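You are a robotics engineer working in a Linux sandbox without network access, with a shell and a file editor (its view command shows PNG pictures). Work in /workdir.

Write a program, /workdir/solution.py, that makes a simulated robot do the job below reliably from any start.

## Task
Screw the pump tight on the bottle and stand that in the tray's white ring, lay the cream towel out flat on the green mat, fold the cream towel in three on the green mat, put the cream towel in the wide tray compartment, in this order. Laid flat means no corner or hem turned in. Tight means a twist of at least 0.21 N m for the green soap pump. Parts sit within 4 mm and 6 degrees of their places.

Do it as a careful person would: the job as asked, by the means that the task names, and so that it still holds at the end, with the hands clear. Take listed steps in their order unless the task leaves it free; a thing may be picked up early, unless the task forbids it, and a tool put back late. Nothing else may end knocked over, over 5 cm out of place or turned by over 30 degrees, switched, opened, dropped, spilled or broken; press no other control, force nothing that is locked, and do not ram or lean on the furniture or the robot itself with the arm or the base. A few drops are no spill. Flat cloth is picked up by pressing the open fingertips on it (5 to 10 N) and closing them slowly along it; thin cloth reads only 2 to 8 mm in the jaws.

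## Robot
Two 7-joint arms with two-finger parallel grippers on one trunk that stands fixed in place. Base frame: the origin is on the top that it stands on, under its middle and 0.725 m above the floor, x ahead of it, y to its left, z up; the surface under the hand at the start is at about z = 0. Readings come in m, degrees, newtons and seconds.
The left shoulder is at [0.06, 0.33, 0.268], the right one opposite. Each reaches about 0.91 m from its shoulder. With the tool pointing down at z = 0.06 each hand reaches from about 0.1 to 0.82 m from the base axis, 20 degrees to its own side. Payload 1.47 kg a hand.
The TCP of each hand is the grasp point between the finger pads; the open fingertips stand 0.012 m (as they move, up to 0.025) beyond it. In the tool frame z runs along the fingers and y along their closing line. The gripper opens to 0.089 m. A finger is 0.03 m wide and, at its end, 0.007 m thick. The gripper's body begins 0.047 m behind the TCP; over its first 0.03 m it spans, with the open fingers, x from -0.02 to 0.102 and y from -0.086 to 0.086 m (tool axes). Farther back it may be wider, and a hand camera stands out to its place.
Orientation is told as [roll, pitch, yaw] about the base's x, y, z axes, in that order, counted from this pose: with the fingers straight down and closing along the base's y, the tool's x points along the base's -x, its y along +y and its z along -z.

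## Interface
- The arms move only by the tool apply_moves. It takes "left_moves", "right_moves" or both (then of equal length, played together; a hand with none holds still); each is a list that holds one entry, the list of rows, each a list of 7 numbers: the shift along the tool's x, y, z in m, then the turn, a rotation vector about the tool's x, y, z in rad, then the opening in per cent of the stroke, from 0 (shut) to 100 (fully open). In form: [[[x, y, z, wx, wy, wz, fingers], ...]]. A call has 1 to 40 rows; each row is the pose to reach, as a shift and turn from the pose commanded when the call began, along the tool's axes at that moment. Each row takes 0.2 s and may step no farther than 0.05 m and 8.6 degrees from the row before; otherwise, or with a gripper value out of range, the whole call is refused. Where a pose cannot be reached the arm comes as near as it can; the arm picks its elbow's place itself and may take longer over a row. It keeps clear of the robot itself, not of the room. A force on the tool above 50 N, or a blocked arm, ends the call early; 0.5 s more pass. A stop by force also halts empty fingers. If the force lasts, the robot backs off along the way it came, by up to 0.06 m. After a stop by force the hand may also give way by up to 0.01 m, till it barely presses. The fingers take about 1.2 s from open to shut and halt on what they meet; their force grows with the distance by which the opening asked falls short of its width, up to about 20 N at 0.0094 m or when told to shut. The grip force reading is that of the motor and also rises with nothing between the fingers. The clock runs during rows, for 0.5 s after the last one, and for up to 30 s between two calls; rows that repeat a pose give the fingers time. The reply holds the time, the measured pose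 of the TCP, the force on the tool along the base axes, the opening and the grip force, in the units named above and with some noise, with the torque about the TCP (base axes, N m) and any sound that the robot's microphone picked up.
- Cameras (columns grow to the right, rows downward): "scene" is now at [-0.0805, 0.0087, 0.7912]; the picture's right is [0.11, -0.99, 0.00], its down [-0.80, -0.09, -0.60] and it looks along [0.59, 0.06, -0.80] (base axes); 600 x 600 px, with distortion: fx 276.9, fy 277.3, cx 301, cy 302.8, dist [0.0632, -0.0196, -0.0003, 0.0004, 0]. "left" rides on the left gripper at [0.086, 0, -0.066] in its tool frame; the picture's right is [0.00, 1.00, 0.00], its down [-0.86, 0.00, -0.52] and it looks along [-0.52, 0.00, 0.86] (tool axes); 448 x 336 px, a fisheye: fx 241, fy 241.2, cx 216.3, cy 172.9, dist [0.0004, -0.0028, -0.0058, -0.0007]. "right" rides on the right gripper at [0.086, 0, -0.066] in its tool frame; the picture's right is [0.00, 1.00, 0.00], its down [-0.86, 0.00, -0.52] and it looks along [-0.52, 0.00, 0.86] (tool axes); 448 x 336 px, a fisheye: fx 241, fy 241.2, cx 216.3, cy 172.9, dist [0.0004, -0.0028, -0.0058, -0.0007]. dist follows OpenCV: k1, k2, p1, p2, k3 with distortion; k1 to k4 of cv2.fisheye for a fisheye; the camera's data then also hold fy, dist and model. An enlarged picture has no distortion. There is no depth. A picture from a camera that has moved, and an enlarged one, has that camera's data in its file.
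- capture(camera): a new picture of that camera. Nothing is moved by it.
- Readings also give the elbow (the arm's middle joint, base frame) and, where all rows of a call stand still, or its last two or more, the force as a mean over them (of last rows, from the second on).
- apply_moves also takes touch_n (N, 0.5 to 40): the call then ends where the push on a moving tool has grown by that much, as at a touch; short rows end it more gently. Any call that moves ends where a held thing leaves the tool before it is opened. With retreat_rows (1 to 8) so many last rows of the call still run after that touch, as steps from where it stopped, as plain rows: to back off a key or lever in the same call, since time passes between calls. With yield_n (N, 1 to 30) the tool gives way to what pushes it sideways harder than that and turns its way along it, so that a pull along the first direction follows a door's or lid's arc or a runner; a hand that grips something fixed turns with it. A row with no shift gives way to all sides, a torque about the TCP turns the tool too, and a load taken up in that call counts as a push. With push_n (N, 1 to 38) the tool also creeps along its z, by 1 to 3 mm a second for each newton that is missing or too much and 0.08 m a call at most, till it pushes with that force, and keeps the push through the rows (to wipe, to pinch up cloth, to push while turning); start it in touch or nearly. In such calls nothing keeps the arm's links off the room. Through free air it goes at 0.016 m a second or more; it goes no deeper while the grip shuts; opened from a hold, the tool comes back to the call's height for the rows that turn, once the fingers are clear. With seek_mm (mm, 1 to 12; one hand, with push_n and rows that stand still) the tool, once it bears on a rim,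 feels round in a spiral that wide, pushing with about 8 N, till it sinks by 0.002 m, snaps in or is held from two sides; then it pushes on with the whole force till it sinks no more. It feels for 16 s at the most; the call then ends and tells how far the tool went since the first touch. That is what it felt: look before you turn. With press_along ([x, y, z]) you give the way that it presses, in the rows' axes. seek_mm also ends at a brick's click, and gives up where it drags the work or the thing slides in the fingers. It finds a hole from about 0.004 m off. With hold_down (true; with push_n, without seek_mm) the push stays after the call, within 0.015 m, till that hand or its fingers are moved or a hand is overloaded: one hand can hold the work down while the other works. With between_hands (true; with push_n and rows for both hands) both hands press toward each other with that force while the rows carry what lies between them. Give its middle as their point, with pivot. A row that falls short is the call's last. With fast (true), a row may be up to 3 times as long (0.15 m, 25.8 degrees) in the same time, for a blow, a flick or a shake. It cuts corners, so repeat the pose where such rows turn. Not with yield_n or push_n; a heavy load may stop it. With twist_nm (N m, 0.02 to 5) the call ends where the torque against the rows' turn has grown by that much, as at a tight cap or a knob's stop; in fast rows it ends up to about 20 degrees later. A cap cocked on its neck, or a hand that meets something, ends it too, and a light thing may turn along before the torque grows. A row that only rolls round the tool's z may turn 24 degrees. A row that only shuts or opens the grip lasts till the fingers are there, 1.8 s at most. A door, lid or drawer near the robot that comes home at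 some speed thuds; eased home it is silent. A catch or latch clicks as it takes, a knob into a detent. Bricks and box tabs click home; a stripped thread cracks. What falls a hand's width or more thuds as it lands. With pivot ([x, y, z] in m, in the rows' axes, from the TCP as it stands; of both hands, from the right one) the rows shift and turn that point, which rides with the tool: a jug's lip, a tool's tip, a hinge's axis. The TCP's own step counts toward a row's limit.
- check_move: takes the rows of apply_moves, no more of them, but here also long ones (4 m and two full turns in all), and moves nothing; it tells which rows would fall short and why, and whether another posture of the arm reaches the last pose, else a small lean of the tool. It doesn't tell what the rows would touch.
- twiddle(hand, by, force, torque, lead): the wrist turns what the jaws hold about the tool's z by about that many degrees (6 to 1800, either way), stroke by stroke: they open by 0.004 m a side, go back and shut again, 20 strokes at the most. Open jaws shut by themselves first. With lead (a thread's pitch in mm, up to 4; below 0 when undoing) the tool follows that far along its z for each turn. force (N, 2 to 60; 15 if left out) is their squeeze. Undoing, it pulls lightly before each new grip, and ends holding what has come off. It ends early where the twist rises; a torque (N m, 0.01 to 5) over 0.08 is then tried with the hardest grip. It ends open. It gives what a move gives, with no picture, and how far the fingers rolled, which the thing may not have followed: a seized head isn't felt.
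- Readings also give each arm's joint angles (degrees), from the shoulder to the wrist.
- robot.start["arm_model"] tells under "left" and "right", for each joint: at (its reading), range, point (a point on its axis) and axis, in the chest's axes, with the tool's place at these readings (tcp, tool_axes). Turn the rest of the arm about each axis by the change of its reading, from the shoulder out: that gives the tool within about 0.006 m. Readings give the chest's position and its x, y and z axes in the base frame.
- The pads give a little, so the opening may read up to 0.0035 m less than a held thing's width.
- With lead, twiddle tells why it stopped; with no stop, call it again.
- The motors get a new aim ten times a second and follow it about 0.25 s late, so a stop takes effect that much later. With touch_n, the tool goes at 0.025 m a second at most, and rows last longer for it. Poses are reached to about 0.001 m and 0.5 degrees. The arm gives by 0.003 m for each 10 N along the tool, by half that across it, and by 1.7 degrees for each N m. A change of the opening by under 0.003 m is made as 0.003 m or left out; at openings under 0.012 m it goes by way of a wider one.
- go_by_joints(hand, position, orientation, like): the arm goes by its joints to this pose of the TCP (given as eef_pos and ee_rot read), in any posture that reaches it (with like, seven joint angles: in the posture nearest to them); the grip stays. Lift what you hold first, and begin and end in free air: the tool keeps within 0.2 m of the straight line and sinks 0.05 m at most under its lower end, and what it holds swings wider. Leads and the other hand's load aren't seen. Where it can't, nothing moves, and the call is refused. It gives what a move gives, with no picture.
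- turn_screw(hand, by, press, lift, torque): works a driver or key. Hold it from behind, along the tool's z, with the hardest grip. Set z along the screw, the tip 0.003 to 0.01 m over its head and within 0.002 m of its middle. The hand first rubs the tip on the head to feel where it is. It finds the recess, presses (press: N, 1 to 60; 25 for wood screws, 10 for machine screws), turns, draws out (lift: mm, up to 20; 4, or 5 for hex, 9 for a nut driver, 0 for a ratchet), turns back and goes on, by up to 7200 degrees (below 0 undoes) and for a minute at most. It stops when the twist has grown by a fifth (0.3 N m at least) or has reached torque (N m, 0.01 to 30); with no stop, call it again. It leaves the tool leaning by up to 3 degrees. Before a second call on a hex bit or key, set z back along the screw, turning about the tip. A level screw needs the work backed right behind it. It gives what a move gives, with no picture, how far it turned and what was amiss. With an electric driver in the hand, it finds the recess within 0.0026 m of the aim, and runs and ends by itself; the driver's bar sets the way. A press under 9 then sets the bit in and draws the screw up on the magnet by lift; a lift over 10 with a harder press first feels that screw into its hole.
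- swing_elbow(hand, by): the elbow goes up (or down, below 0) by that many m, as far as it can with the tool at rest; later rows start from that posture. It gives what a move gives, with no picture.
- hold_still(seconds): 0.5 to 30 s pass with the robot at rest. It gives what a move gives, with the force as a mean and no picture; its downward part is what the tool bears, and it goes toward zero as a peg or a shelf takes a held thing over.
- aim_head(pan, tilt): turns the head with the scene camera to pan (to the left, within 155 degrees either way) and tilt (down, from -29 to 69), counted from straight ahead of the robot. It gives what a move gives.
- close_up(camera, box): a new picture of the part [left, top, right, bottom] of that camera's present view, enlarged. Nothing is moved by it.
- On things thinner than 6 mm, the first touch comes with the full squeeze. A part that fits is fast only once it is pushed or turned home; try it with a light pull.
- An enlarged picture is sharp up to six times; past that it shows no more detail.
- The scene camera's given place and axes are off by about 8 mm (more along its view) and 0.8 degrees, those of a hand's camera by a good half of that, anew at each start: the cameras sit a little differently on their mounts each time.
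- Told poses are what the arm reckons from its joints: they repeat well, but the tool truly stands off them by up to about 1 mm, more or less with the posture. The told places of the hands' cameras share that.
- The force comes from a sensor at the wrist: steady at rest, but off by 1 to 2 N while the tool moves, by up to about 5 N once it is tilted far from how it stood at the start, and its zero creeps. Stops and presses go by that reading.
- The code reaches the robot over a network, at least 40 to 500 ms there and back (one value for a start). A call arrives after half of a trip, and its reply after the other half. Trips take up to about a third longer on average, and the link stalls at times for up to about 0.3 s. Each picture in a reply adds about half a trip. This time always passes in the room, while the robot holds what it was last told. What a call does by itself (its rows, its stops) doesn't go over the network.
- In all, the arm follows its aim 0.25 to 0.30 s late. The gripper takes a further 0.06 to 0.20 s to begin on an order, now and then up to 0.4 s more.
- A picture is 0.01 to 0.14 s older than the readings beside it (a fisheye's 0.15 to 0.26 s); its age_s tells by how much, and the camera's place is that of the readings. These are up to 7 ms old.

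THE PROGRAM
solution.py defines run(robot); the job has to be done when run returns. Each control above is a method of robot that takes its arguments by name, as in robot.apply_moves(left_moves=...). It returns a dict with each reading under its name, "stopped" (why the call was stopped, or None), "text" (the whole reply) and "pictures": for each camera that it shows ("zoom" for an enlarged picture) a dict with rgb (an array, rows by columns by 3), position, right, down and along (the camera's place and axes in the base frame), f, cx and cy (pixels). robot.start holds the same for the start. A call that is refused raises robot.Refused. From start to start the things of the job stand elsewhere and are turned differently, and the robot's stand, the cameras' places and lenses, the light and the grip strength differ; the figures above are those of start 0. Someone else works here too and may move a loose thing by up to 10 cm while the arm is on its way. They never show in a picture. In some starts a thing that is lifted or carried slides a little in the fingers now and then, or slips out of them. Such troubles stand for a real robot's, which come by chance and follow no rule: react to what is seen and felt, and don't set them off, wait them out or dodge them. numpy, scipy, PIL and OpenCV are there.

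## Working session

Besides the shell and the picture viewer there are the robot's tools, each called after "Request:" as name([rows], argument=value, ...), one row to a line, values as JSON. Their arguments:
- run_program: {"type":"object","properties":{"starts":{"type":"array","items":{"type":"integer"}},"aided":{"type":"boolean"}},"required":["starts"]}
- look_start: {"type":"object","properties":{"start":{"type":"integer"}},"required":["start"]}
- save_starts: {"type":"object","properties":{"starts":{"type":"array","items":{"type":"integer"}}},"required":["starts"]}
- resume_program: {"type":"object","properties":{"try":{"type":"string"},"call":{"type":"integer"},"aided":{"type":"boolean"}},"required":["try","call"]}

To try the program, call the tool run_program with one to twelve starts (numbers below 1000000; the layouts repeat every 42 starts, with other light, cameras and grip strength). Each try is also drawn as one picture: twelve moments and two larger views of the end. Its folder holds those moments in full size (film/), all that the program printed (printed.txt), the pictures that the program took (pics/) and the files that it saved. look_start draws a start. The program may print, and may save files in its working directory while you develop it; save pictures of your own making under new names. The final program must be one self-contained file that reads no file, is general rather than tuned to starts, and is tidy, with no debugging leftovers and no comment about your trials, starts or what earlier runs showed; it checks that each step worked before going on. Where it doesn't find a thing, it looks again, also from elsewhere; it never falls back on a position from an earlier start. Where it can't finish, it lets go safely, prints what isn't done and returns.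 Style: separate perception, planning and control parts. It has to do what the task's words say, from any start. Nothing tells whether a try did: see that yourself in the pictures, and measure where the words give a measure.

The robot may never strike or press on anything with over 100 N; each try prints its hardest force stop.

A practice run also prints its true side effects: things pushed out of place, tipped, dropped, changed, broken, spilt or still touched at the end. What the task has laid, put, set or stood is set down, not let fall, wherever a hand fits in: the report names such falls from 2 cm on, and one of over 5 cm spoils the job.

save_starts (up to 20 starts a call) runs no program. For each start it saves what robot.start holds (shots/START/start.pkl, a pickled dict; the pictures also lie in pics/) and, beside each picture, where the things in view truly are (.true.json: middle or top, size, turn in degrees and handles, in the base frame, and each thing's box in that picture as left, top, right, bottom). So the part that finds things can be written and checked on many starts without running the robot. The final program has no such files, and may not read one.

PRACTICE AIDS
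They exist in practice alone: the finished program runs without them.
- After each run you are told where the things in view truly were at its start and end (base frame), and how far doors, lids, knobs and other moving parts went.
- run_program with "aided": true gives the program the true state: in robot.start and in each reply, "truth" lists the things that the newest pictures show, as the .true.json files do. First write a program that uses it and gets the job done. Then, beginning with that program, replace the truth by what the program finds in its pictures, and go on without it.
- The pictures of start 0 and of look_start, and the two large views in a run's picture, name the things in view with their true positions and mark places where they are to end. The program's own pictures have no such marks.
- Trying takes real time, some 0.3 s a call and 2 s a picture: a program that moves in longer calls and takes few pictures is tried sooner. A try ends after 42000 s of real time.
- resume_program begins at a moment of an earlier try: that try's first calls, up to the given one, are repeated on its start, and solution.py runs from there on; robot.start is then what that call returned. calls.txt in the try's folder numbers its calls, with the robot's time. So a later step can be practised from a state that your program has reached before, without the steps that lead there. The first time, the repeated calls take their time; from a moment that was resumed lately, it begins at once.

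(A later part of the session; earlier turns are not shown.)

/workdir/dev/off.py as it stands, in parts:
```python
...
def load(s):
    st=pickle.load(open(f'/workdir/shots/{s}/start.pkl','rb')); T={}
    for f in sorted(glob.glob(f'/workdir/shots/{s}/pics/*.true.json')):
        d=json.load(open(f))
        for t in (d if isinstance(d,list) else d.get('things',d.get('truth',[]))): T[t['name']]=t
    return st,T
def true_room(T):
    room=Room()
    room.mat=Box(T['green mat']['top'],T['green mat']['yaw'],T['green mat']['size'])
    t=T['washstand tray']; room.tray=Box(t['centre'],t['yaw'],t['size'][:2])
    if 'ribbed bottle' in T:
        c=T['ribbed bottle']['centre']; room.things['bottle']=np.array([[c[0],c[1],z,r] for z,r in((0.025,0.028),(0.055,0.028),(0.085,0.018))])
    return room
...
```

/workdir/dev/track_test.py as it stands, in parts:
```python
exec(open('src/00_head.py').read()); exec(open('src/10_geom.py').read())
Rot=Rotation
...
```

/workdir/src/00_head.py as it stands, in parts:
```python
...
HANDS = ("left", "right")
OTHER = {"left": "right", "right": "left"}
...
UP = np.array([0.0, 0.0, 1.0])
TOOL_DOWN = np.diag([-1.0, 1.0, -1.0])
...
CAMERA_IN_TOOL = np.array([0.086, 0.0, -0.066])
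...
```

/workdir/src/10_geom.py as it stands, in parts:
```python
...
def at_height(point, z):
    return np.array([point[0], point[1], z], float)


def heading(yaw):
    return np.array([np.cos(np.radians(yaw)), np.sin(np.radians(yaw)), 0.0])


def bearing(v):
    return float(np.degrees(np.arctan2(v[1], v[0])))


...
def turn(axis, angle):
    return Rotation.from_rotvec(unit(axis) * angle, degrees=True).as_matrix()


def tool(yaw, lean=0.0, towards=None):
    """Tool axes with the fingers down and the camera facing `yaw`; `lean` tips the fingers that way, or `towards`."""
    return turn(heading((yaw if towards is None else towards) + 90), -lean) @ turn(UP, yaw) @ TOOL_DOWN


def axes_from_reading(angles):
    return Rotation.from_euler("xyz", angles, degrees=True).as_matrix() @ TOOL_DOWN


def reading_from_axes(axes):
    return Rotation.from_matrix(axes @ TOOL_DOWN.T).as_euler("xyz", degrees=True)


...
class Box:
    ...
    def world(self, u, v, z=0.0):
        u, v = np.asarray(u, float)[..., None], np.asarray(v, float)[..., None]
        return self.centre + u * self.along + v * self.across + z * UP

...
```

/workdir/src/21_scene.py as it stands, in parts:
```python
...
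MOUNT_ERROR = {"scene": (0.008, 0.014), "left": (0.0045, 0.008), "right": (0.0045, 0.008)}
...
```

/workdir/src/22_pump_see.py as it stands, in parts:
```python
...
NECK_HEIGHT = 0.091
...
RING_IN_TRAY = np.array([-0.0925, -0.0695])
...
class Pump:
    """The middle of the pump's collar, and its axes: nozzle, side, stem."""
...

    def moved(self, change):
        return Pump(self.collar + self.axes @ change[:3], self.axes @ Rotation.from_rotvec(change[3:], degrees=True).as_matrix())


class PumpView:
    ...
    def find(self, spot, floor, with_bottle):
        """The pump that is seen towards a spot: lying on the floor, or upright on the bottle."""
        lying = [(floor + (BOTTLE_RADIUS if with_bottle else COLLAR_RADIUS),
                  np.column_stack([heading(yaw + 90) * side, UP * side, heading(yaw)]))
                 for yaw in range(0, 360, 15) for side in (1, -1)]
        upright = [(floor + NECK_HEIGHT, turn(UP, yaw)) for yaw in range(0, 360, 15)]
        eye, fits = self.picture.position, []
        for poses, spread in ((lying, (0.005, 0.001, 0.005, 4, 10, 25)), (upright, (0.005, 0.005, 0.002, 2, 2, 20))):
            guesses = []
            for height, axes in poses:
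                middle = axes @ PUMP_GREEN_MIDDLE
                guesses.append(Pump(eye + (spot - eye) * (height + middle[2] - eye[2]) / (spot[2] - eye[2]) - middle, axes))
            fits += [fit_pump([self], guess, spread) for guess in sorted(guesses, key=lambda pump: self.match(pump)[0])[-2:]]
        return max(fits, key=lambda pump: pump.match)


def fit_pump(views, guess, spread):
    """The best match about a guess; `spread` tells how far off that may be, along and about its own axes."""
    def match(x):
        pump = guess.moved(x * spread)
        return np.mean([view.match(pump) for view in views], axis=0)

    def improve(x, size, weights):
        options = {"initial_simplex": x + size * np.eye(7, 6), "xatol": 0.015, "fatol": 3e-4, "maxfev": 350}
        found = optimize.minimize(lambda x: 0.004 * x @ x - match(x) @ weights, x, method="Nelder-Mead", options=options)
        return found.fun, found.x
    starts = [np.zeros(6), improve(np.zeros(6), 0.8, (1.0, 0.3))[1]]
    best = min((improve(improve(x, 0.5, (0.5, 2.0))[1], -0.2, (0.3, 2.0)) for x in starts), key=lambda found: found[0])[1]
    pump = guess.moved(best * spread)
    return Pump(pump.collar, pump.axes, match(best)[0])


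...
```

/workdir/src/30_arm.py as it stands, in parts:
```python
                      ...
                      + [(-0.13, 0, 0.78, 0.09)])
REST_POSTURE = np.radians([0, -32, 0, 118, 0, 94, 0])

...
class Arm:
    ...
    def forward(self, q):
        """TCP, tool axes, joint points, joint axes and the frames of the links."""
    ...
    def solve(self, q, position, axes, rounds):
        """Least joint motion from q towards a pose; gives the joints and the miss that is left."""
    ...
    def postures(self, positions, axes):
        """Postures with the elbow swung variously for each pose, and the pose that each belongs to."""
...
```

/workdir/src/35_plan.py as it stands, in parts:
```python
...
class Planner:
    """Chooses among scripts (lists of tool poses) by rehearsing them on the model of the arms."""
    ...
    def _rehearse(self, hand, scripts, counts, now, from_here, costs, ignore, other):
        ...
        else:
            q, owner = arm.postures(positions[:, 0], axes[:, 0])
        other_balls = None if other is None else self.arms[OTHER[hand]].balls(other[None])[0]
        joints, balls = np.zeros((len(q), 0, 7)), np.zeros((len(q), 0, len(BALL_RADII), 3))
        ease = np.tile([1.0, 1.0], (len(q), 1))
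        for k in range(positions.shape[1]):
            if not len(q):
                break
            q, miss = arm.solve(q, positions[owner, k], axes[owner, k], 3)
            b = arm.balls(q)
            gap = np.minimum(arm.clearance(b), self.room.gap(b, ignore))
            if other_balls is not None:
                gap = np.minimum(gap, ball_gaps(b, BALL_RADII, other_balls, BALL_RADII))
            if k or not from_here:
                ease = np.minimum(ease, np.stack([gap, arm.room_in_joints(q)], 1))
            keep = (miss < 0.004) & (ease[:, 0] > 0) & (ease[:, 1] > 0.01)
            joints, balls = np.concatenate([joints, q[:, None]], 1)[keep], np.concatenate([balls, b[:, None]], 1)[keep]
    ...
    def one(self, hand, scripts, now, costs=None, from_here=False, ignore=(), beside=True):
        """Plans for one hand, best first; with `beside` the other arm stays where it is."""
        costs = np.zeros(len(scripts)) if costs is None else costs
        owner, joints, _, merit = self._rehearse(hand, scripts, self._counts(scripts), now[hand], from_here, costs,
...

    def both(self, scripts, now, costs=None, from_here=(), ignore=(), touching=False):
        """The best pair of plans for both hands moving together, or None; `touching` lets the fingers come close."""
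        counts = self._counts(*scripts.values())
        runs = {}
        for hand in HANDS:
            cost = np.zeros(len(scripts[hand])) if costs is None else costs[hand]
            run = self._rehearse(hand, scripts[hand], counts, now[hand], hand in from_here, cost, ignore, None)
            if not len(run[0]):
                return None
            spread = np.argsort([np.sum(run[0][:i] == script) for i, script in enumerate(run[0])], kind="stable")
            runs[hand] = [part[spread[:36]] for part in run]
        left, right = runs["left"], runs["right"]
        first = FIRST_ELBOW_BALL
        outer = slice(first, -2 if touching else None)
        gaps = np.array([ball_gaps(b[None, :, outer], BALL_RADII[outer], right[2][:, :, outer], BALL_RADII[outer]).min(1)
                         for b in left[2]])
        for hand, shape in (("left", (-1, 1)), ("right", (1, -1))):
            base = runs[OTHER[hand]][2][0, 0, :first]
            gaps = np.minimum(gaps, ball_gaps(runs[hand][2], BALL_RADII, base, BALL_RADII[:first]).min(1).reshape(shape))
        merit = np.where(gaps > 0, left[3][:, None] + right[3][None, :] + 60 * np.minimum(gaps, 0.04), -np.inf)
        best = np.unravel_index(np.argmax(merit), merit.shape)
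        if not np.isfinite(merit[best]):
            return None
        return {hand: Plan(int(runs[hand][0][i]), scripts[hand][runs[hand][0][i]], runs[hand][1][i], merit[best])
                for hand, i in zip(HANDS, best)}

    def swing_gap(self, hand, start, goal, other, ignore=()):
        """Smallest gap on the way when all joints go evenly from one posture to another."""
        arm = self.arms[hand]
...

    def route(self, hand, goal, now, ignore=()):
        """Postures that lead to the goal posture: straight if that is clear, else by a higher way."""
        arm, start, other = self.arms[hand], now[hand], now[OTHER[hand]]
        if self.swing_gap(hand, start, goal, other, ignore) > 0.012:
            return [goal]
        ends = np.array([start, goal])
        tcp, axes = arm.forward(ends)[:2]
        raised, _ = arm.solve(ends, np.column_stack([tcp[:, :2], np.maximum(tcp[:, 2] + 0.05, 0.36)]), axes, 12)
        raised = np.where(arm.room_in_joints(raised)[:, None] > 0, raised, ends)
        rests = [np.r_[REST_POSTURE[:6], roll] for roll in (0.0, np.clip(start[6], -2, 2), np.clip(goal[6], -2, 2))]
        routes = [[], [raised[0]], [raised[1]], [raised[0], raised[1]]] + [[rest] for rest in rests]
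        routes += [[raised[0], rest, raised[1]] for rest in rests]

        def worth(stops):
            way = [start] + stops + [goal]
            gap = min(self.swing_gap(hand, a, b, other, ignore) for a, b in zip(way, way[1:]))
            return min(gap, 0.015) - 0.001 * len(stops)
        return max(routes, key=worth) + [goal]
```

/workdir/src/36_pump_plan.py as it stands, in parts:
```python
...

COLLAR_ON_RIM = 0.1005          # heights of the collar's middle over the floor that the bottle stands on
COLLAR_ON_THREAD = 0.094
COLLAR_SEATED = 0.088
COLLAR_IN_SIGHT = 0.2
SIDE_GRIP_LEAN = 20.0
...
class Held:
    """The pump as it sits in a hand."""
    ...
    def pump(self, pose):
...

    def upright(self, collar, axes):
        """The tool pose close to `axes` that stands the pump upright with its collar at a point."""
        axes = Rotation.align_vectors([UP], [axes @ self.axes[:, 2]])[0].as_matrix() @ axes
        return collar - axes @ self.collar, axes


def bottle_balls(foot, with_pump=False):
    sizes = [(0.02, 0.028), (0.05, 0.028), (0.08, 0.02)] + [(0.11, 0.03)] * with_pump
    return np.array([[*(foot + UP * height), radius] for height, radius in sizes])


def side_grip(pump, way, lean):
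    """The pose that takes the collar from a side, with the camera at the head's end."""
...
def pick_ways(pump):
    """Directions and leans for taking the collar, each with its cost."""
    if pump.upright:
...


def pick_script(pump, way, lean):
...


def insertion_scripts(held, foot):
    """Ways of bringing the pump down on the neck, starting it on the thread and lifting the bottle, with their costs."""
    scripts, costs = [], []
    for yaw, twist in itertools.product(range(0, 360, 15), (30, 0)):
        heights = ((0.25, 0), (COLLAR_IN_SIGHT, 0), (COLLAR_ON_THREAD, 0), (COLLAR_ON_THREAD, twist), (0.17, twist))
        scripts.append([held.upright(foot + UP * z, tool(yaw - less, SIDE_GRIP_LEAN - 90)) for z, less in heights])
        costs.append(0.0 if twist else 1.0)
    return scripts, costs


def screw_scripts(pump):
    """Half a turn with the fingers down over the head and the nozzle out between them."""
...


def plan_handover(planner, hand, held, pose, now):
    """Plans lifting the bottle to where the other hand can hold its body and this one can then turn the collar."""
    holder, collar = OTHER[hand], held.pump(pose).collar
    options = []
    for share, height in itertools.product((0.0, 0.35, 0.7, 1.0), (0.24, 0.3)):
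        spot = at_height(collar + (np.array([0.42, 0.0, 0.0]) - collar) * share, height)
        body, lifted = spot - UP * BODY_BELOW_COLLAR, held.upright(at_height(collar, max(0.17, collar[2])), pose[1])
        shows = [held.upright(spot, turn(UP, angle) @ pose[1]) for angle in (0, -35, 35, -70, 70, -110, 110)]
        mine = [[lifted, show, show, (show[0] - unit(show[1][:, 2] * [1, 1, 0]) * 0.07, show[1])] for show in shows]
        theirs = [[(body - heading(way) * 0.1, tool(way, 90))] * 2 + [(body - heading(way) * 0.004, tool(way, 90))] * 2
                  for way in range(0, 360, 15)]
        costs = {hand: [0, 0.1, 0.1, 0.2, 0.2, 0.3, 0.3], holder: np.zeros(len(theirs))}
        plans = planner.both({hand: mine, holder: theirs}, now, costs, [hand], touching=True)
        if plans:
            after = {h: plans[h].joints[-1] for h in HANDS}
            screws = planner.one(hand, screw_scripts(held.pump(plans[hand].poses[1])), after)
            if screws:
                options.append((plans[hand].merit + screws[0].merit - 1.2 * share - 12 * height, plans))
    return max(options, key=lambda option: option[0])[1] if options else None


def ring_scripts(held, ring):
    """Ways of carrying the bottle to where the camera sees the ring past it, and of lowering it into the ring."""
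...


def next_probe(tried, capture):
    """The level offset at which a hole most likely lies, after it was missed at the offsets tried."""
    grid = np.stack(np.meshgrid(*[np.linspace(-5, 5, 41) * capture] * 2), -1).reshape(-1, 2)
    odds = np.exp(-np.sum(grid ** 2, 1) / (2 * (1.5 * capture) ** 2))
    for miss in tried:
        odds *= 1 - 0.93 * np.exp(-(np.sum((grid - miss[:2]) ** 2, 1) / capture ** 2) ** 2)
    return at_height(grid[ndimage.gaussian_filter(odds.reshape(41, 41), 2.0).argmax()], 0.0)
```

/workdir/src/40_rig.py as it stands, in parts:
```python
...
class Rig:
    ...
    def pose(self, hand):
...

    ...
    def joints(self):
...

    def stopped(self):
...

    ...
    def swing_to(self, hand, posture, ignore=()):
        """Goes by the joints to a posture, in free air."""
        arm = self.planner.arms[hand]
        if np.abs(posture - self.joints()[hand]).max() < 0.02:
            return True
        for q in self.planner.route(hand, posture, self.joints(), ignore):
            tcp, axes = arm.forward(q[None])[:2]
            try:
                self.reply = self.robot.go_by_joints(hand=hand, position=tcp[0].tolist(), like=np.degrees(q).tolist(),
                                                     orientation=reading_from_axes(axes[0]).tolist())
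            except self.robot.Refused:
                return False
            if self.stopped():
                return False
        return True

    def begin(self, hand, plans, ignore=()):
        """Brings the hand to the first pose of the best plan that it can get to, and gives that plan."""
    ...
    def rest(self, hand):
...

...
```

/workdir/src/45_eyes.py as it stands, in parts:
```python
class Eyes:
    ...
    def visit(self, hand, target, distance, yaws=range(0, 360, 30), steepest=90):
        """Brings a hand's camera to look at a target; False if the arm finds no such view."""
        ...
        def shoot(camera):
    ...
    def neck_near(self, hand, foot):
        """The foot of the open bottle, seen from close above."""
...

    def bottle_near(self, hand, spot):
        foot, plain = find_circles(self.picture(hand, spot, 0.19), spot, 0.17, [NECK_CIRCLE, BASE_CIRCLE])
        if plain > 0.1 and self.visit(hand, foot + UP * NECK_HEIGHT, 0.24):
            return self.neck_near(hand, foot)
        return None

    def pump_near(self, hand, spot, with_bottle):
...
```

```bash
cd /workdir; python3 - <<'EOF'
import re
def sub(f,a,b,n=1):
    s=open(f).read(); assert a in s,(f,a); open(f,'w').write(s.replace(a,b) if n==0 else s.replace(a,b,n))
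sub('src/30_arm.py',"REST_POSTURE = np.radians([0, -32, 0, 118, 0, 94, 0])","READY_POSTURE = np.radians([0, -32, 0, 118, 0, 94, 0])\nREST_POSTURE = np.radians([0, -32, 0, 100, 0, 40, 0])")
sub('src/35_plan.py',"rests = [np.r_[REST_POSTURE[:6], roll] for roll in (0.0, np.clip(start[6], -2, 2), np.clip(goal[6], -2, 2))]",
 "rests = [np.r_[READY_POSTURE[:6], roll] for roll in (0.0, np.clip(start[6], -2, 2), np.clip(goal[6], -2, 2))]")
sub('src/35_plan.py','''        """Postures that lead to the goal posture: straight if that is clear, else by a higher way."""''','''        """Postures that lead to the goal posture: straight if that is clear, else by a higher way, else none."""''')
sub('src/35_plan.py','''        def worth(stops):
            way = [start] + stops + [goal]
            gap = min(self.swing_gap(hand, a, b, other, ignore) for a, b in zip(way, way[1:]))
            return min(gap, 0.015) - 0.001 * len(stops)
        return max(routes, key=worth) + [goal]
''','''        gaps = np.array([min(self.swing_gap(hand, a, b, other, ignore) for a, b in zip([start] + stops, stops + [goal]))
                         for stops in routes])
        best = np.argmax(np.minimum(gaps, 0.015) - 0.001 * np.array([len(stops) for stops in routes]))
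        return routes[best] + [goal] if gaps[best] > min(0.0, self.swing_gap(hand, start, start, other, ignore)) - 0.003 else []
''')
sub('src/40_rig.py','''        for q in self.planner.route(hand, posture, self.joints(), ignore):
''','''        route = self.planner.route(hand, posture, self.joints(), ignore)
        for q in route:
''')
sub('src/40_rig.py','''            if self.stopped():
                return False
        return True

    def begin''','''            if self.stopped():
                return False
        return bool(route)

    def begin''')
sub('src/45_eyes.py','''        for hand in HANDS:
            rig.rest(hand)
        for camera in MOUNT_ERROR:
            shoot(camera)
''','''        for hand in HANDS:
            rig.swing_to(hand, READY_POSTURE)
            shoot(hand)
            rig.rest(hand)
        shoot("scene")
''')
sub('src/36_pump_plan.py',"COLLAR_ON_RIM = 0.1005 ","COLLAR_ON_RIM = 0.099  ")
sub('src/36_pump_plan.py',"COLLAR_ON_THREAD = 0.094","COLLAR_ON_THREAD = 0.093")
EOF
cat > /tmp/t5.py <<'EOF'
exec(open('/workdir/dev/off.py').read())
import time,warnings; warnings.filterwarnings('ignore')
def tpump(T):
    P=T['green soap pump']; c=np.array(P['centre']); a=heading(P['yaw']+90); a=a*np.sign(a@heading(T['washstand tray']['yaw']))
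    n=np.cross(a,UP); return Pump(c+0.032*a,np.column_stack([n,np.cross(a,n),a]))
def first(pl,h,plans,now,ign=()):
    for k,p in enumerate(plans[:1]+plans[1:24:4]):
        r=pl.route(h,p.joints[0],now,ign)
        if r: return p,f'r{k}/{len(r)}'
    return None,'NOROUTE'
for s in map(int,sys.argv[1:]):
    st,T=load(s)
    if 'green soap pump' not in T or 'ribbed bottle' not in T: print(s,'no truth'); continue
    room=true_room(T); pl=Planner(st,room); pump=tpump(T); foot=at_height(T['ribbed bottle']['centre'],0.005); room.things['bottle']=bottle_balls(foot); ring=room.tray.world(*RING_IN_TRAY,0.005)
    now={h:REST_POSTURE for h in HANDS}; out=[]; t0=time.time(); ways=pick_ways(pump); best=None
    for h in HANDS:
        pk=pl.one(h,[pick_script(pump,*w[:2]) for w in ways],now,[w[2] for w in ways])
        if not pk: out.append(h[0]+' nopick'); continue
        p,r=first(pl,h,pk,now)
        if not p: out.append(h[0]+' '+r); continue
        held=Held(p.poses[2],pump); sc,co=insertion_scripts(held,foot); n2={**now,h:p.joints[-1]}; ins=pl.one(h,sc,n2,co,ignore=['bottle']); i,r2=first(pl,h,ins,n2)
        out.append(f'{h[0]} pick{p.index} {p.merit:.1f} {r} ins '+(f'{i.index} {i.merit:.1f} {r2}' if i else 'NONE'))
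        if i and (best is None or p.merit+i.merit>best[0]): best=(p.merit+i.merit,h,held,i)
    if best:
        _,h,held,ins=best; room.things.clear(); arm=pl.arms[h]; o=OTHER[h]
        q=ins.joints[np.argmin(np.linalg.norm(arm.forward(ins.joints)[0]-ins.poses[3][0],axis=1))]
        t1=time.time(); pp=plan_handover(pl,h,held,ins.poses[3],{h:q,o:REST_POSTURE}); t1=time.time()-t1
        if pp:
            r3=first(pl,o,[pp[o]],{h:pp[h].joints[-1],o:REST_POSTURE})[1]
            pm=held.pump(pp[h].poses[1]); n3={k:pp[k].joints[-1] for k in HANDS}; room.things['bottle']=bottle_balls(pm.collar-UP*COLLAR_ON_THREAD,True)
            scr,r4=first(pl,h,pl.one(h,screw_scripts(pm),n3,ignore=['bottle']),n3); room.things.clear()
            if not scr: print(s,' | '.join(out),'SCREW NOROUTE'); continue
            h2=Held(scr.poses[1],pm)
            rr=[pl.one(h,[[scr.poses[k]]+x for x in ring_scripts(h2,ring)],{h:scr.joints[j],o:REST_POSTURE},from_here=True) for k,j in((1,2),(3,-1))]+[pl.one(h,ring_scripts(h2,ring),now)]
            out.append(f'=> {h[0]} spot {pm.collar.round(2)} turn{pp[h].index} way{pp[o].index*15} {pp[h].merit:.1f} {r3} screw {scr.merit:.1f} {r4} ring {[len(r) for r in rr]} ({t1:.0f}s)')
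        else: out.append('NO HANDOVER')
    print(s,' | '.join(out),flush=True)
EOF
(OMP_NUM_THREADS=1 python3 /tmp/t5.py $(seq 0 2 41) > v/t5a.txt 2>&1 &); OMP_NUM_THREADS=1 timeout 560 python3 /tmp/t5.py $(seq 1 2 41) > v/t5b.txt 2>&1; sleep 5; cat v/t5a.txt v/t5b.txt | sort -n
```

```text
0 l pick0 3.5 r0/1 ins 24 4.0 r0/1 | r pick0 4.0 r0/1 ins 38 4.1 r0/1 | => r spot [ 0.5  -0.16  0.24] turn0 way285 11.0 r0/1 screw 4.3 r0/2 ring [10, 17, 134] (1s)
1 l pick0 3.3 r0/1 ins 16 3.7 r0/1 | r pick0 4.3 r0/1 ins 22 4.1 r0/1 | => r spot [ 0.61 -0.15  0.24] turn2 way255 10.3 r0/1 screw 4.0 r0/2 ring [17, 11, 133] (1s)
2 l nopick | r pick0 4.4 r0/1 ins 40 4.0 r0/1 | => r spot [ 0.38 -0.26  0.24] turn0 way270 11.0 r0/1 screw 4.2 r0/2 ring [0, 1, 6] (1s)
3 l pick0 4.2 r0/1 ins 14 4.0 r0/1 | r pick0 4.2 r0/1 ins 38 4.2 r0/1 | => r spot [ 0.48 -0.17  0.24] turn0 way285 11.0 r0/1 screw 4.3 r0/2 ring [9, 14, 112] (1s)
4 l nopick | r pick0 4.4 r0/1 ins 20 4.1 r0/1 | => r spot [ 0.49 -0.16  0.24] turn2 way255 10.8 r0/1 screw 4.1 r0/2 ring [15, 11, 127] (1s)
5 l pick0 3.8 r0/1 ins 16 3.8 r0/1 | r pick0 4.2 r0/1 ins 20 4.1 r0/1 | => r spot [ 0.5  -0.14  0.24] turn2 way255 10.7 r0/2 screw 4.1 r0/2 ring [16, 10, 134] (1s)
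6 l pick0 3.7 r0/1 ins 16 3.7 r0/1 | r pick0 4.3 r0/1 ins 44 4.1 r0/1 | => r spot [ 0.34 -0.2   0.24] turn0 way270 11.1 r0/1 screw 4.0 r0/2 ring [15, 11, 134] (1s)
7 l pick0 3.9 r0/1 ins 24 4.1 r0/1 | r pick0 4.1 r0/1 ins 38 4.1 r0/1 | => r spot [ 0.47 -0.14  0.24] turn0 way285 11.1 r0/2 screw 4.3 r0/2 ring [10, 17, 137] (1s)
8 l pick0 3.6 r0/1 ins 16 3.7 r0/1 | r pick0 4.3 r0/1 ins 40 4.1 r0/1 | => r spot [ 0.38 -0.28  0.24] turn0 way270 11.0 r0/1 screw 4.1 r0/2 ring [8, 16, 137] (1s)
9 l pick0 3.4 r0/1 ins 16 3.6 r0/1 | r pick0 4.3 r0/1 ins 40 4.1 r0/1 | => r spot [ 0.39 -0.29  0.24] turn0 way270 10.9 r0/1 screw 4.2 r0/2 ring [8, 16, 133] (1s)
10 l pick0 4.2 r0/1 ins 16 4.0 r0/1 | r pick0 4.2 r0/1 ins 24 4.0 r0/1 | => r spot [0.53 0.02 0.24] turn0 way255 10.4 r0/1 screw 4.1 r0/2 ring [12, 7, 96] (1s)
11 l pick0 3.5 r0/1 ins 6 4.1 r0/1 | r pick0 3.9 r0/1 ins 0 4.2 r0/1 | => r spot [ 0.19 -0.06  0.24] turn0 way225 11.2 r0/1 screw 4.1 r0/2 ring [7, 17, 132] (1s)
12 l pick9 1.4 r0/1 ins 12 3.0 r0/2 | r nopick | => l spot [ 0.38 -0.12  0.24] turn0 way0 10.0 r0/2 screw 4.1 r0/2 ring [11, 7, 88] (1s)
13 l pick0 4.3 r0/1 ins 4 3.9 r0/1 | r pick0 4.4 r0/1 ins 44 4.0 r0/1 | => r spot [0.23 0.13 0.24] turn0 way240 11.2 r0/1 screw 4.3 r0/2 ring [11, 15, 135] (1s)
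14 l pick0 3.8 r0/1 ins 12 3.7 r0/1 | r pick0 4.3 r0/1 ins 38 4.1 r0/1 | => r spot [ 0.4  -0.35  0.24] turn0 way270 10.8 r0/1 screw 4.2 r0/2 ring [8, 17, 132] (1s)
15 l pick0 3.9 r0/1 ins 24 4.0 r0/1 | r pick0 4.1 r0/1 ins 38 4.2 r0/1 | => r spot [ 0.47 -0.15  0.24] turn0 way285 11.1 r0/1 screw 4.3 r0/2 ring [9, 15, 118] (1s)
16 l pick0 3.7 r0/1 ins 14 3.7 r0/1 | r pick0 4.3 r0/1 ins 40 4.1 r0/1 | NO HANDOVER
17 l pick0 3.8 r0/1 ins 24 3.8 r0/1 | r pick0 4.3 r0/1 ins 20 4.1 r0/1 | => r spot [ 0.47 -0.14  0.24] turn2 way255 10.8 r0/2 screw 4.1 r0/2 ring [16, 10, 132] (1s)
18 l nopick | r pick0 4.2 r0/1 ins 38 4.1 r0/1 | => r spot [ 0.45 -0.27  0.24] turn0 way270 10.9 r0/1 screw 4.3 r0/2 ring [8, 17, 124] (1s)
19 l pick9 2.5 r0/1 ins 26 3.6 r0/1 | r pick0 4.4 r0/1 ins 22 4.1 r0/1 | => r spot [ 0.52 -0.12  0.24] turn2 way255 10.6 r0/1 screw 4.1 r0/2 ring [15, 11, 127] (1s)
20 l nopick | r pick0 4.4 r0/1 ins 38 4.1 r0/1 | => r spot [ 0.44 -0.3   0.24] turn0 way270 10.9 r0/1 screw 4.3 r0/2 ring [6, 8, 73] (1s)
21 l pick11 0.8 r0/1 ins 19 2.5 r0/1 | r pick0 3.4 r0/1 ins 14 4.1 r0/1 | => r spot [ 0.41 -0.12  0.24] turn4 way255 10.8 r0/1 screw 4.1 r0/3 ring [12, 11, 126] (1s)
22 l pick0 3.9 r0/1 ins 14 3.7 r0/1 | r pick0 4.2 r0/1 ins 38 4.1 r0/1 | => r spot [ 0.44 -0.34  0.24] turn0 way270 10.8 r0/1 screw 4.3 r0/2 ring [9, 17, 134] (1s)
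23 l pick0 4.1 r0/1 ins 14 3.9 r0/1 | r pick0 4.2 r0/1 ins 36 4.1 r0/1 | => r spot [ 0.5  -0.19  0.24] turn0 way285 11.0 r0/1 screw 4.3 r0/2 ring [10, 13, 112] (1s)
24 l nopick | r pick0 4.3 r0/1 ins 38 4.1 r0/1 | => r spot [ 0.49 -0.16  0.24] turn0 way285 11.0 r0/2 screw 4.3 r0/2 ring [9, 17, 126] (1s)
25 l pick0 3.9 r0/1 ins 12 3.8 r0/1 | r pick0 4.3 r0/1 ins 40 4.1 r0/1 | => r spot [ 0.38 -0.31  0.24] turn0 way270 10.9 r0/1 screw 4.0 r0/2 ring [8, 17, 133] (1s)
26 l pick2 2.2 r0/1 ins 14 3.3 r0/1 | r pick0 3.9 r0/1 ins 14 4.1 r0/1 | => r spot [ 0.44 -0.12  0.24] turn4 way255 10.8 r0/1 screw 4.2 r0/1 ring [15, 11, 136] (1s)
27 l pick9 2.3 r0/1 ins 28 3.6 r0/1 | r pick0 4.3 r0/1 ins 22 4.0 r0/1 | => r spot [ 0.54 -0.09  0.24] turn2 way255 10.6 r0/2 screw 4.1 r0/2 ring [15, 12, 133] (1s)
28 l nopick | r pick0 4.4 r0/1 ins 40 4.1 r0/1 | => r spot [ 0.38 -0.24  0.24] turn0 way270 11.0 r0/1 screw 4.2 r0/2 ring [10, 14, 123] (1s)
29 l nopick | r pick3 2.9 r0/1 ins 12 3.9 r0/1 | => r spot [ 0.38 -0.37  0.24] turn1 way255 9.0 NOROUTE screw 3.9 r0/2 ring [11, 14, 112] (1s)
30 l pick0 3.3 r0/1 ins 12 3.5 r0/1 | r pick9 1.6 r0/1 ins 6 3.7 r0/1 | => l spot [ 0.4  -0.12  0.24] turn0 way330 10.1 r0/2 screw 4.2 r0/2 ring [10, 6, 80] (1s)
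31 l pick0 3.6 r0/1 ins 24 3.5 r0/1 | r pick0 4.2 r0/1 ins 20 4.1 r0/1 | => r spot [ 0.52 -0.18  0.24] turn2 way255 10.7 r0/1 screw 4.1 r0/2 ring [16, 10, 136] (1s)
32 l nopick | r pick0 4.2 r0/1 ins 36 4.1 r0/1 | => r spot [ 0.5  -0.25  0.24] turn0 way285 10.9 r0/1 screw 4.3 r0/2 ring [10, 17, 135] (1s)
33 l pick3 3.0 r0/1 ins 24 3.3 r0/1 | r pick0 4.2 r0/1 ins 20 4.1 r0/1 | => r spot [ 0.6  -0.26  0.24] turn0 way0 10.3 NOROUTE screw 4.2 r0/2 ring [18, 9, 137] (1s)
34 l nopick | r pick0 4.2 r0/1 ins 36 4.1 r0/1 | => r spot [ 0.53 -0.25  0.24] turn0 way285 10.8 r0/1 screw 4.3 r0/2 ring [10, 17, 134] (1s)
35 l pick0 3.9 r0/1 ins 28 4.2 r0/1 | r pick3 3.1 r0/1 ins 40 3.9 r0/1 | => l spot [0.49 0.01 0.24] turn0 way75 11.1 r0/1 screw 4.3 r0/2 ring [0, 0, 0] (1s)
36 l pick0 3.7 r0/1 ins 28 4.1 r0/1 | r pick0 4.0 r0/1 ins 38 4.1 r0/1 | => r spot [ 0.46 -0.03  0.24] turn0 way285 11.1 r0/1 screw 4.3 r0/1 ring [10, 16, 134] (1s)
37 l nopick | r pick0 4.4 r0/1 ins 40 4.1 r0/1 | => r spot [ 0.38 -0.25  0.24] turn0 way270 11.0 r0/1 screw 4.2 r0/2 ring [8, 12, 107] (1s)
38 l pick0 4.3 r0/1 ins 40 3.8 r0/1 | r pick0 4.0 r0/1 ins 44 4.1 r0/1 | => l spot [0.35 0.04 0.24] turn3 way105 10.9 r0/2 screw 4.2 r0/2 ring [9, 17, 122] (1s)
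39 l pick0 3.9 r0/1 ins 12 3.6 r0/1 | r pick9 2.1 r0/1 ins 40 3.7 r0/1 | => l spot [ 0.4  -0.12  0.24] turn0 way330 10.3 r0/2 screw 4.2 r0/2 ring [0, 0, 0] (1s)
40 l pick9 2.5 r0/1 ins 16 3.2 r0/1 | r pick0 4.3 r0/1 ins 22 4.1 r0/1 | => r spot [ 0.62 -0.18  0.24] turn0 way255 10.4 r0/1 screw 4.1 r0/2 ring [18, 9, 133] (1s)
41 l pick0 3.7 r0/1 ins 30 4.1 r0/1 | r pick0 4.0 r0/1 ins 36 3.9 r0/1 | => r spot [0.5  0.07 0.24] turn0 way285 11.2 r0/1 screw 4.1 r0/1 ring [12, 14, 133] (1s)
```

```bash
cd /workdir; cat > /tmp/t6.py <<'EOF'
exec(open('/tmp/t5.py').read().split("for s in map")[0])
s=16; st,T=load(s); room=true_room(T); pl=Planner(st,room); pump=tpump(T); foot=at_height(T['ribbed bottle']['centre'],0.005); room.things['bottle']=bottle_balls(foot)
now={h:REST_POSTURE for h in HANDS}; h='right'; ways=pick_ways(pump); p=pl.one(h,[pick_script(pump,*w[:2]) for w in ways],now,[w[2] for w in ways])[0]
held=Held(p.poses[2],pump); sc,co=insertion_scripts(held,foot); n2={**now,h:p.joints[-1]}; ins=pl.one(h,sc,n2,co,ignore=['bottle'])[0]; room.things.clear(); arm=pl.arms[h]
q=ins.joints[np.argmin(np.linalg.norm(arm.forward(ins.joints)[0]-ins.poses[3][0],axis=1))]
print(np.degrees(ins.joints).round(0),np.degrees(q).round(0),why(arm,room,q[None]))
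for s in (2,35,39):
    st,T=load(s); room=true_room(T); room.things.clear(); pl=Planner(st,room); ring=room.tray.world(*RING_IN_TRAY,0.005); print(s,ring)
    for h in HANDS:
        print(h,[len(pl.one(h,[[(ring+UP*z,tool(y,l,bearing(ring-pl.arms[h].shoulder)))] for y in range(0,360,20)],now)) for z in (0.105,0.22) for l in (0,)])
EOF
python3 /tmp/t6.py
```

```text
[[  49.  -36.  -75.  138.   17.  103. -129.]
 [  56.  -32.  -85.  141.   14.   97. -136.]
 [  68.  -32.  -99.  143.   11.   90. -141.]
 [  80.  -37. -113.  143.    6.   82. -142.]
 [  66.  -31. -109.  151.   14.   76. -145.]
 [  49.  -25. -101.  159.   23.   72. -149.]
 [  28.  -22.  -79.  159.   27.   80. -147.]
 [  15.  -29.  -66.  158.   25.   85. -139.]] [  49.  -25. -101.  159.   23.   72. -149.] {'wrist_base': array([0.0782]), 'hand_fore': array([0.0663]), 'pole': array([0.1961]), 'room': array([0.0805]), 'joints': array([0.3909])}
2 [ 0.2368 -0.3724  0.005 ]
left [0, 0]
right [0, 34]
35 [ 0.5893 -0.1451  0.005 ]
left [140, 0]
right [138, 138]
39 [ 0.459  -0.2473  0.005 ]
left [139, 0]
right [142, 137]
```

```bash
cd /workdir; cat > /tmp/t6.py <<'EOF'
exec(open('/tmp/t5.py').read().split("for s in map")[0])
R=[]
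for s in range(42):
    st,T=load(s); room=true_room(T); ring=room.tray.world(*RING_IN_TRAY,0.005); R.append((round(float(np.hypot(ring[0]-0.06,ring[1]+0.33)),3),s))
print(sorted(R)[:6],sorted(R)[-4:])
s=2; st,T=load(s); room=true_room(T); room.things.clear(); pl=Planner(st,room); ring=room.tray.world(*RING_IN_TRAY,0.005); arm=pl.arms['right']; print(np.degrees(arm.limits).T)
for y in (0,90,180,270):
    q,_=arm.postures((ring+UP*0.105)[None],tool(y)[None]); w=why(arm,room,q)
    for i in range(len(q)): print(y,np.degrees(q[i]).round(0),{k:round(float(v[i]),3) for k,v in w.items()})
EOF
python3 /tmp/t6.py
```

```text
[(0.182, 2), (0.216, 20), (0.255, 37), (0.278, 28), (0.279, 21), (0.305, 24)] [(0.617, 15), (0.618, 3), (0.622, 23), (0.641, 10)]
[[-175. -116. -175.   -3. -175.  -95. -175.]
 [ 175.  118.  175.  181.  175.  178.  175.]]
0 [-39. -67.  34. 178.  34.  69. 142.] {'wrist_base': 0.022, 'hand_fore': 0.066, 'pole': 0.067, 'room': -0.009, 'joints': 0.046}
0 [-36. -66.  30. 179.  30.  67. 145.] {'wrist_base': 0.026, 'hand_fore': 0.066, 'pole': 0.084, 'room': -0.001, 'joints': 0.039}
0 [   9.  -66.  -30.  179.  -30.   67. -172.] {'wrist_base': 0.026, 'hand_fore': 0.066, 'pole': 0.184, 'room': -0.019, 'joints': 0.038}
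0 [  12.  -68.  -34.  178.  -34.   69. -169.] {'wrist_base': 0.026, 'hand_fore': 0.066, 'pole': 0.183, 'room': -0.034, 'joints': 0.045}
90 [-39. -67.  34. 178.  34.  69.  52.] {'wrist_base': 0.022, 'hand_fore': 0.066, 'pole': 0.067, 'room': -0.009, 'joints': 0.046}
90 [-36. -66.  30. 179.  30.  67.  55.] {'wrist_base': 0.026, 'hand_fore': 0.066, 'pole': 0.084, 'room': -0.001, 'joints': 0.039}
90 [  9. -66. -30. 179. -30.  67.  98.] {'wrist_base': 0.035, 'hand_fore': 0.066, 'pole': 0.184, 'room': -0.019, 'joints': 0.039}
90 [ 12. -67. -34. 178. -34.  69. 101.] {'wrist_base': 0.037, 'hand_fore': 0.066, 'pole': 0.183, 'room': -0.034, 'joints': 0.045}
180 [-39. -68.  34. 178.  34.  69. -38.] {'wrist_base': 0.022, 'hand_fore': 0.066, 'pole': 0.067, 'room': -0.009, 'joints': 0.045}
180 [-36. -66.  30. 179.  30.  67. -35.] {'wrist_base': 0.026, 'hand_fore': 0.066, 'pole': 0.084, 'room': -0.002, 'joints': 0.039}
180 [  9. -66. -30. 179. -30.  67.   8.] {'wrist_base': 0.035, 'hand_fore': 0.066, 'pole': 0.184, 'room': -0.019, 'joints': 0.038}
180 [ 12. -68. -34. 178. -34.  69.  11.] {'wrist_base': 0.037, 'hand_fore': 0.066, 'pole': 0.183, 'room': -0.034, 'joints': 0.045}
270 [ -39.  -68.   34.  178.   34.   69. -128.] {'wrist_base': 0.022, 'hand_fore': 0.066, 'pole': 0.067, 'room': -0.009, 'joints': 0.045}
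270 [ -36.  -66.   30.  179.   30.   67. -125.] {'wrist_base': 0.026, 'hand_fore': 0.066, 'pole': 0.084, 'room': -0.002, 'joints': 0.038}
270 [  9. -66. -30. 179. -30.  67. -82.] {'wrist_base': 0.035, 'hand_fore': 0.066, 'pole': 0.184, 'room': -0.019, 'joints': 0.038}
270 [ 12. -68. -34. 178. -34.  69. -79.] {'wrist_base': 0.037, 'hand_fore': 0.066, 'pole': 0.183, 'room': -0.034, 'joints': 0.045}
```

```bash
cd /workdir; cat > /tmp/t6.py <<'EOF'
exec(open('/tmp/t5.py').read().split("for s in map")[0])
s=16; st,T=load(s); room=true_room(T); pl=Planner(st,room); pump=tpump(T); foot=at_height(T['ribbed bottle']['centre'],0.005); room.things['bottle']=bottle_balls(foot)
now={h:REST_POSTURE for h in HANDS}; h='right'; ways=pick_ways(pump); p=pl.one(h,[pick_script(pump,*w[:2]) for w in ways],now,[w[2] for w in ways])[0]
held=Held(p.poses[2],pump); sc,co=insertion_scripts(held,foot); n2={**now,h:p.joints[-1]}; ins=pl.one(h,sc,n2,co,ignore=['bottle'])[0]; room.things.clear(); arm=pl.arms[h]
q=ins.joints[np.argmin(np.linalg.norm(arm.forward(ins.joints)[0]-ins.poses[3][0],axis=1))]
tcp,ax=arm.forward(q[None])[:2]; print(tcp,ins.poses[3][0],np.degrees(Rotation.from_matrix(ax[0].T@ins.poses[3][1]).magnitude()))
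for it in range(1,6): print(arm.solve(q[None],ins.poses[4][0][None],ins.poses[4][1][None],it)[1])
EOF
python3 /tmp/t6.py
```

```text
[[ 0.255  -0.3146  0.1049]] [ 0.255  -0.3146  0.105 ] 0.0033632489803591312
[0.077]
[0.0396]
[0.0144]
[0.0007]
[0.]
```

```bash
cd /workdir; cat > dev/sub.py <<'EOF'
def sub(f,a,b):
    f='/workdir/src/'+f; s=open(f).read(); assert s.count(a)==1,(f,s.count(a),a); open(f,'w').write(s.replace(a,b))
def between(f,a,b,new):
    f='/workdir/src/'+f; s=open(f).read(); i=s.index(a); j=s.index(b,i) if b else len(s); open(f,'w').write(s[:i]+new+s[j:])
EOF
python3 - <<'EOF'
exec(open('/workdir/dev/sub.py').read())
sub('35_plan.py',"q, miss = arm.solve(q, positions[owner, k], axes[owner, k], 3)","q, miss = arm.solve(q, positions[owner, k], axes[owner, k], 4 if k else 8)")
sub('22_pump_see.py','''    def moved(self, change):
        return Pump(self.collar + self.axes @ change[:3], self.axes @ Rotation.from_rotvec(change[3:], degrees=True).as_matrix())
''','''    def moved(self, change, frame):
        return Pump(self.collar + frame @ change[:3], Rotation.from_rotvec(frame @ change[3:], degrees=True).as_matrix() @ self.axes)
''')
sub('22_pump_see.py','''def fit_pump(views, guess, spread):
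    """The best match about a guess; `spread` tells how far off that may be, along and about its own axes."""
    def match(x):
        pump = guess.moved(x * spread)
''','''def fit_pump(views, guess, spread, frame=None):
    """The best match about a guess; `spread` tells how far off that may be, along and about the frame's or its own axes."""
    frame = guess.axes if frame is None else frame

    def match(x):
        pump = guess.moved(x * spread, frame)
''')
sub('22_pump_see.py',"    pump = guess.moved(best * spread)\n","    pump = guess.moved(best * spread, frame)\n")
sub('22_pump_see.py',"((lying, (0.005, 0.001, 0.005, 4, 10, 25)), (upright, (0.005, 0.005, 0.002, 2, 2, 20)))","((lying, (0.005, 0.0005, 0.005, 1, 10, 25)), (upright, (0.005, 0.005, 0.002, 1, 1, 20)))")
sub('10_geom.py','''    return Rotation.from_matrix(axes @ TOOL_DOWN.T).as_euler("xyz", degrees=True)
''','''    spin = axes @ TOOL_DOWN.T
    yaw = bearing(spin[:, 0])
    rest = turn(UP, -yaw) @ spin
    return np.array([bearing([rest[1, 1], -rest[1, 2]]), bearing([rest[0, 0], -rest[2, 0]]), yaw])
''')
sub('36_pump_plan.py','''        return collar - axes @ self.collar, axes

''','''        return collar - axes @ self.collar, axes

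    def sighting(self, target, height, axes, through):
        """The upright pose, with the collar at a height, that shows a target in line with a point of the tool frame."""
        position, axes = self.upright(UP * height, axes)
        eye, sight = position + axes @ CAMERA_IN_TOOL, axes @ (through - CAMERA_IN_TOOL)
        return position + target - eye - sight * (target[2] - eye[2]) / sight[2], axes

''')
between('36_pump_plan.py','        heights = ((0.25, 0)','        costs.append(0.0 if twist','''        axes = tool(yaw, SIDE_GRIP_LEAN - 90)
        down = [held.upright(foot + UP * z, turn(UP, -less) @ axes)
                for z, less in ((COLLAR_IN_SIGHT, 0), (COLLAR_ON_THREAD, 0), (COLLAR_ON_THREAD, twist), (0.17, twist))]
        looks = [held.sighting(foot + UP * NECK_HEIGHT, foot[2] + z, axes, [0, 0, -0.01]) for z in (0.25, COLLAR_IN_SIGHT)]
        scripts.append(looks + down)
''')
between('36_pump_plan.py','        if plans:\n            after','def next_probe','''        if plans and planner.route(holder, plans[holder].joints[0], now):
            after = {h: plans[h].joints[-1] for h in HANDS}
            screws = planner.one(hand, screw_scripts(held.pump(plans[hand].poses[1])), after)
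            if screws:
                options.append((plans[hand].merit + screws[0].merit - 1.2 * share - 12 * height, plans))
    return max(options, key=lambda option: option[0])[1] if options else None


def ring_scripts(held, ring):
    """Ways of carrying the bottle to where the camera sees the ring past it, and of lowering it into the ring."""
    return [[held.sighting(ring, 0.17, tool(yaw), CAMERA_IN_TOOL + [0, 0, 1])]
            + [held.upright(ring + UP * z, tool(yaw)) for z in (0.13, COLLAR_SEATED, 0.165)] for yaw in range(0, 360, 20)]


def ring_grip(planner, hand, pose, pump, ring, now):
    """The grip on the collar, leaning no more than need be, from which the ring is best reached."""
    options = [(-np.inf, pose)]
    for lean in (0, -22, 22, -40, 40):
        spin = turn(pose[1][:, 1], lean)
        grip = pump.collar + spin @ (pose[0] - pump.collar), spin @ pose[1]
        plans = planner.one(hand, ring_scripts(Held(grip, pump), ring), {**now, OTHER[hand]: REST_POSTURE})
        if plans and (lean == 0 or planner.one(hand, [[pose, grip]], now, from_here=True)):
            options.append((plans[0].merit - abs(lean) / 30, grip))
    return max(options, key=lambda option: option[0])[1]


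''')
sub('45_eyes.py','''        if plain > 0.1 and self.visit(hand, foot + UP * NECK_HEIGHT, 0.24):
            return self.neck_near(hand, foot)
        return None
''','''        if plain < 0.1 or not self.visit(hand, foot + UP * NECK_HEIGHT, 0.22):
            return None
        first, facing = self.neck_near(hand, foot), bearing(-self.rig.pose(hand)[1][:, 0])
        if first is None or not self.visit(hand, first + UP * NECK_HEIGHT, 0.22, facing + np.array([180, 150, 210])):
            return first
        second = self.neck_near(hand, first)
        return None if second is None else (first + second) / 2
''')
EOF
python3 - <<'EOF'
exec(open('/workdir/dev/off.py').read())
for k in range(2000):
    R=Rotation.random().as_matrix() if k%2 else tool(k,90)
    assert np.abs(axes_from_reading(reading_from_axes(R))-R).max()<1e-6,(k,)
print('ok')
EOF
```

```text
ok
```

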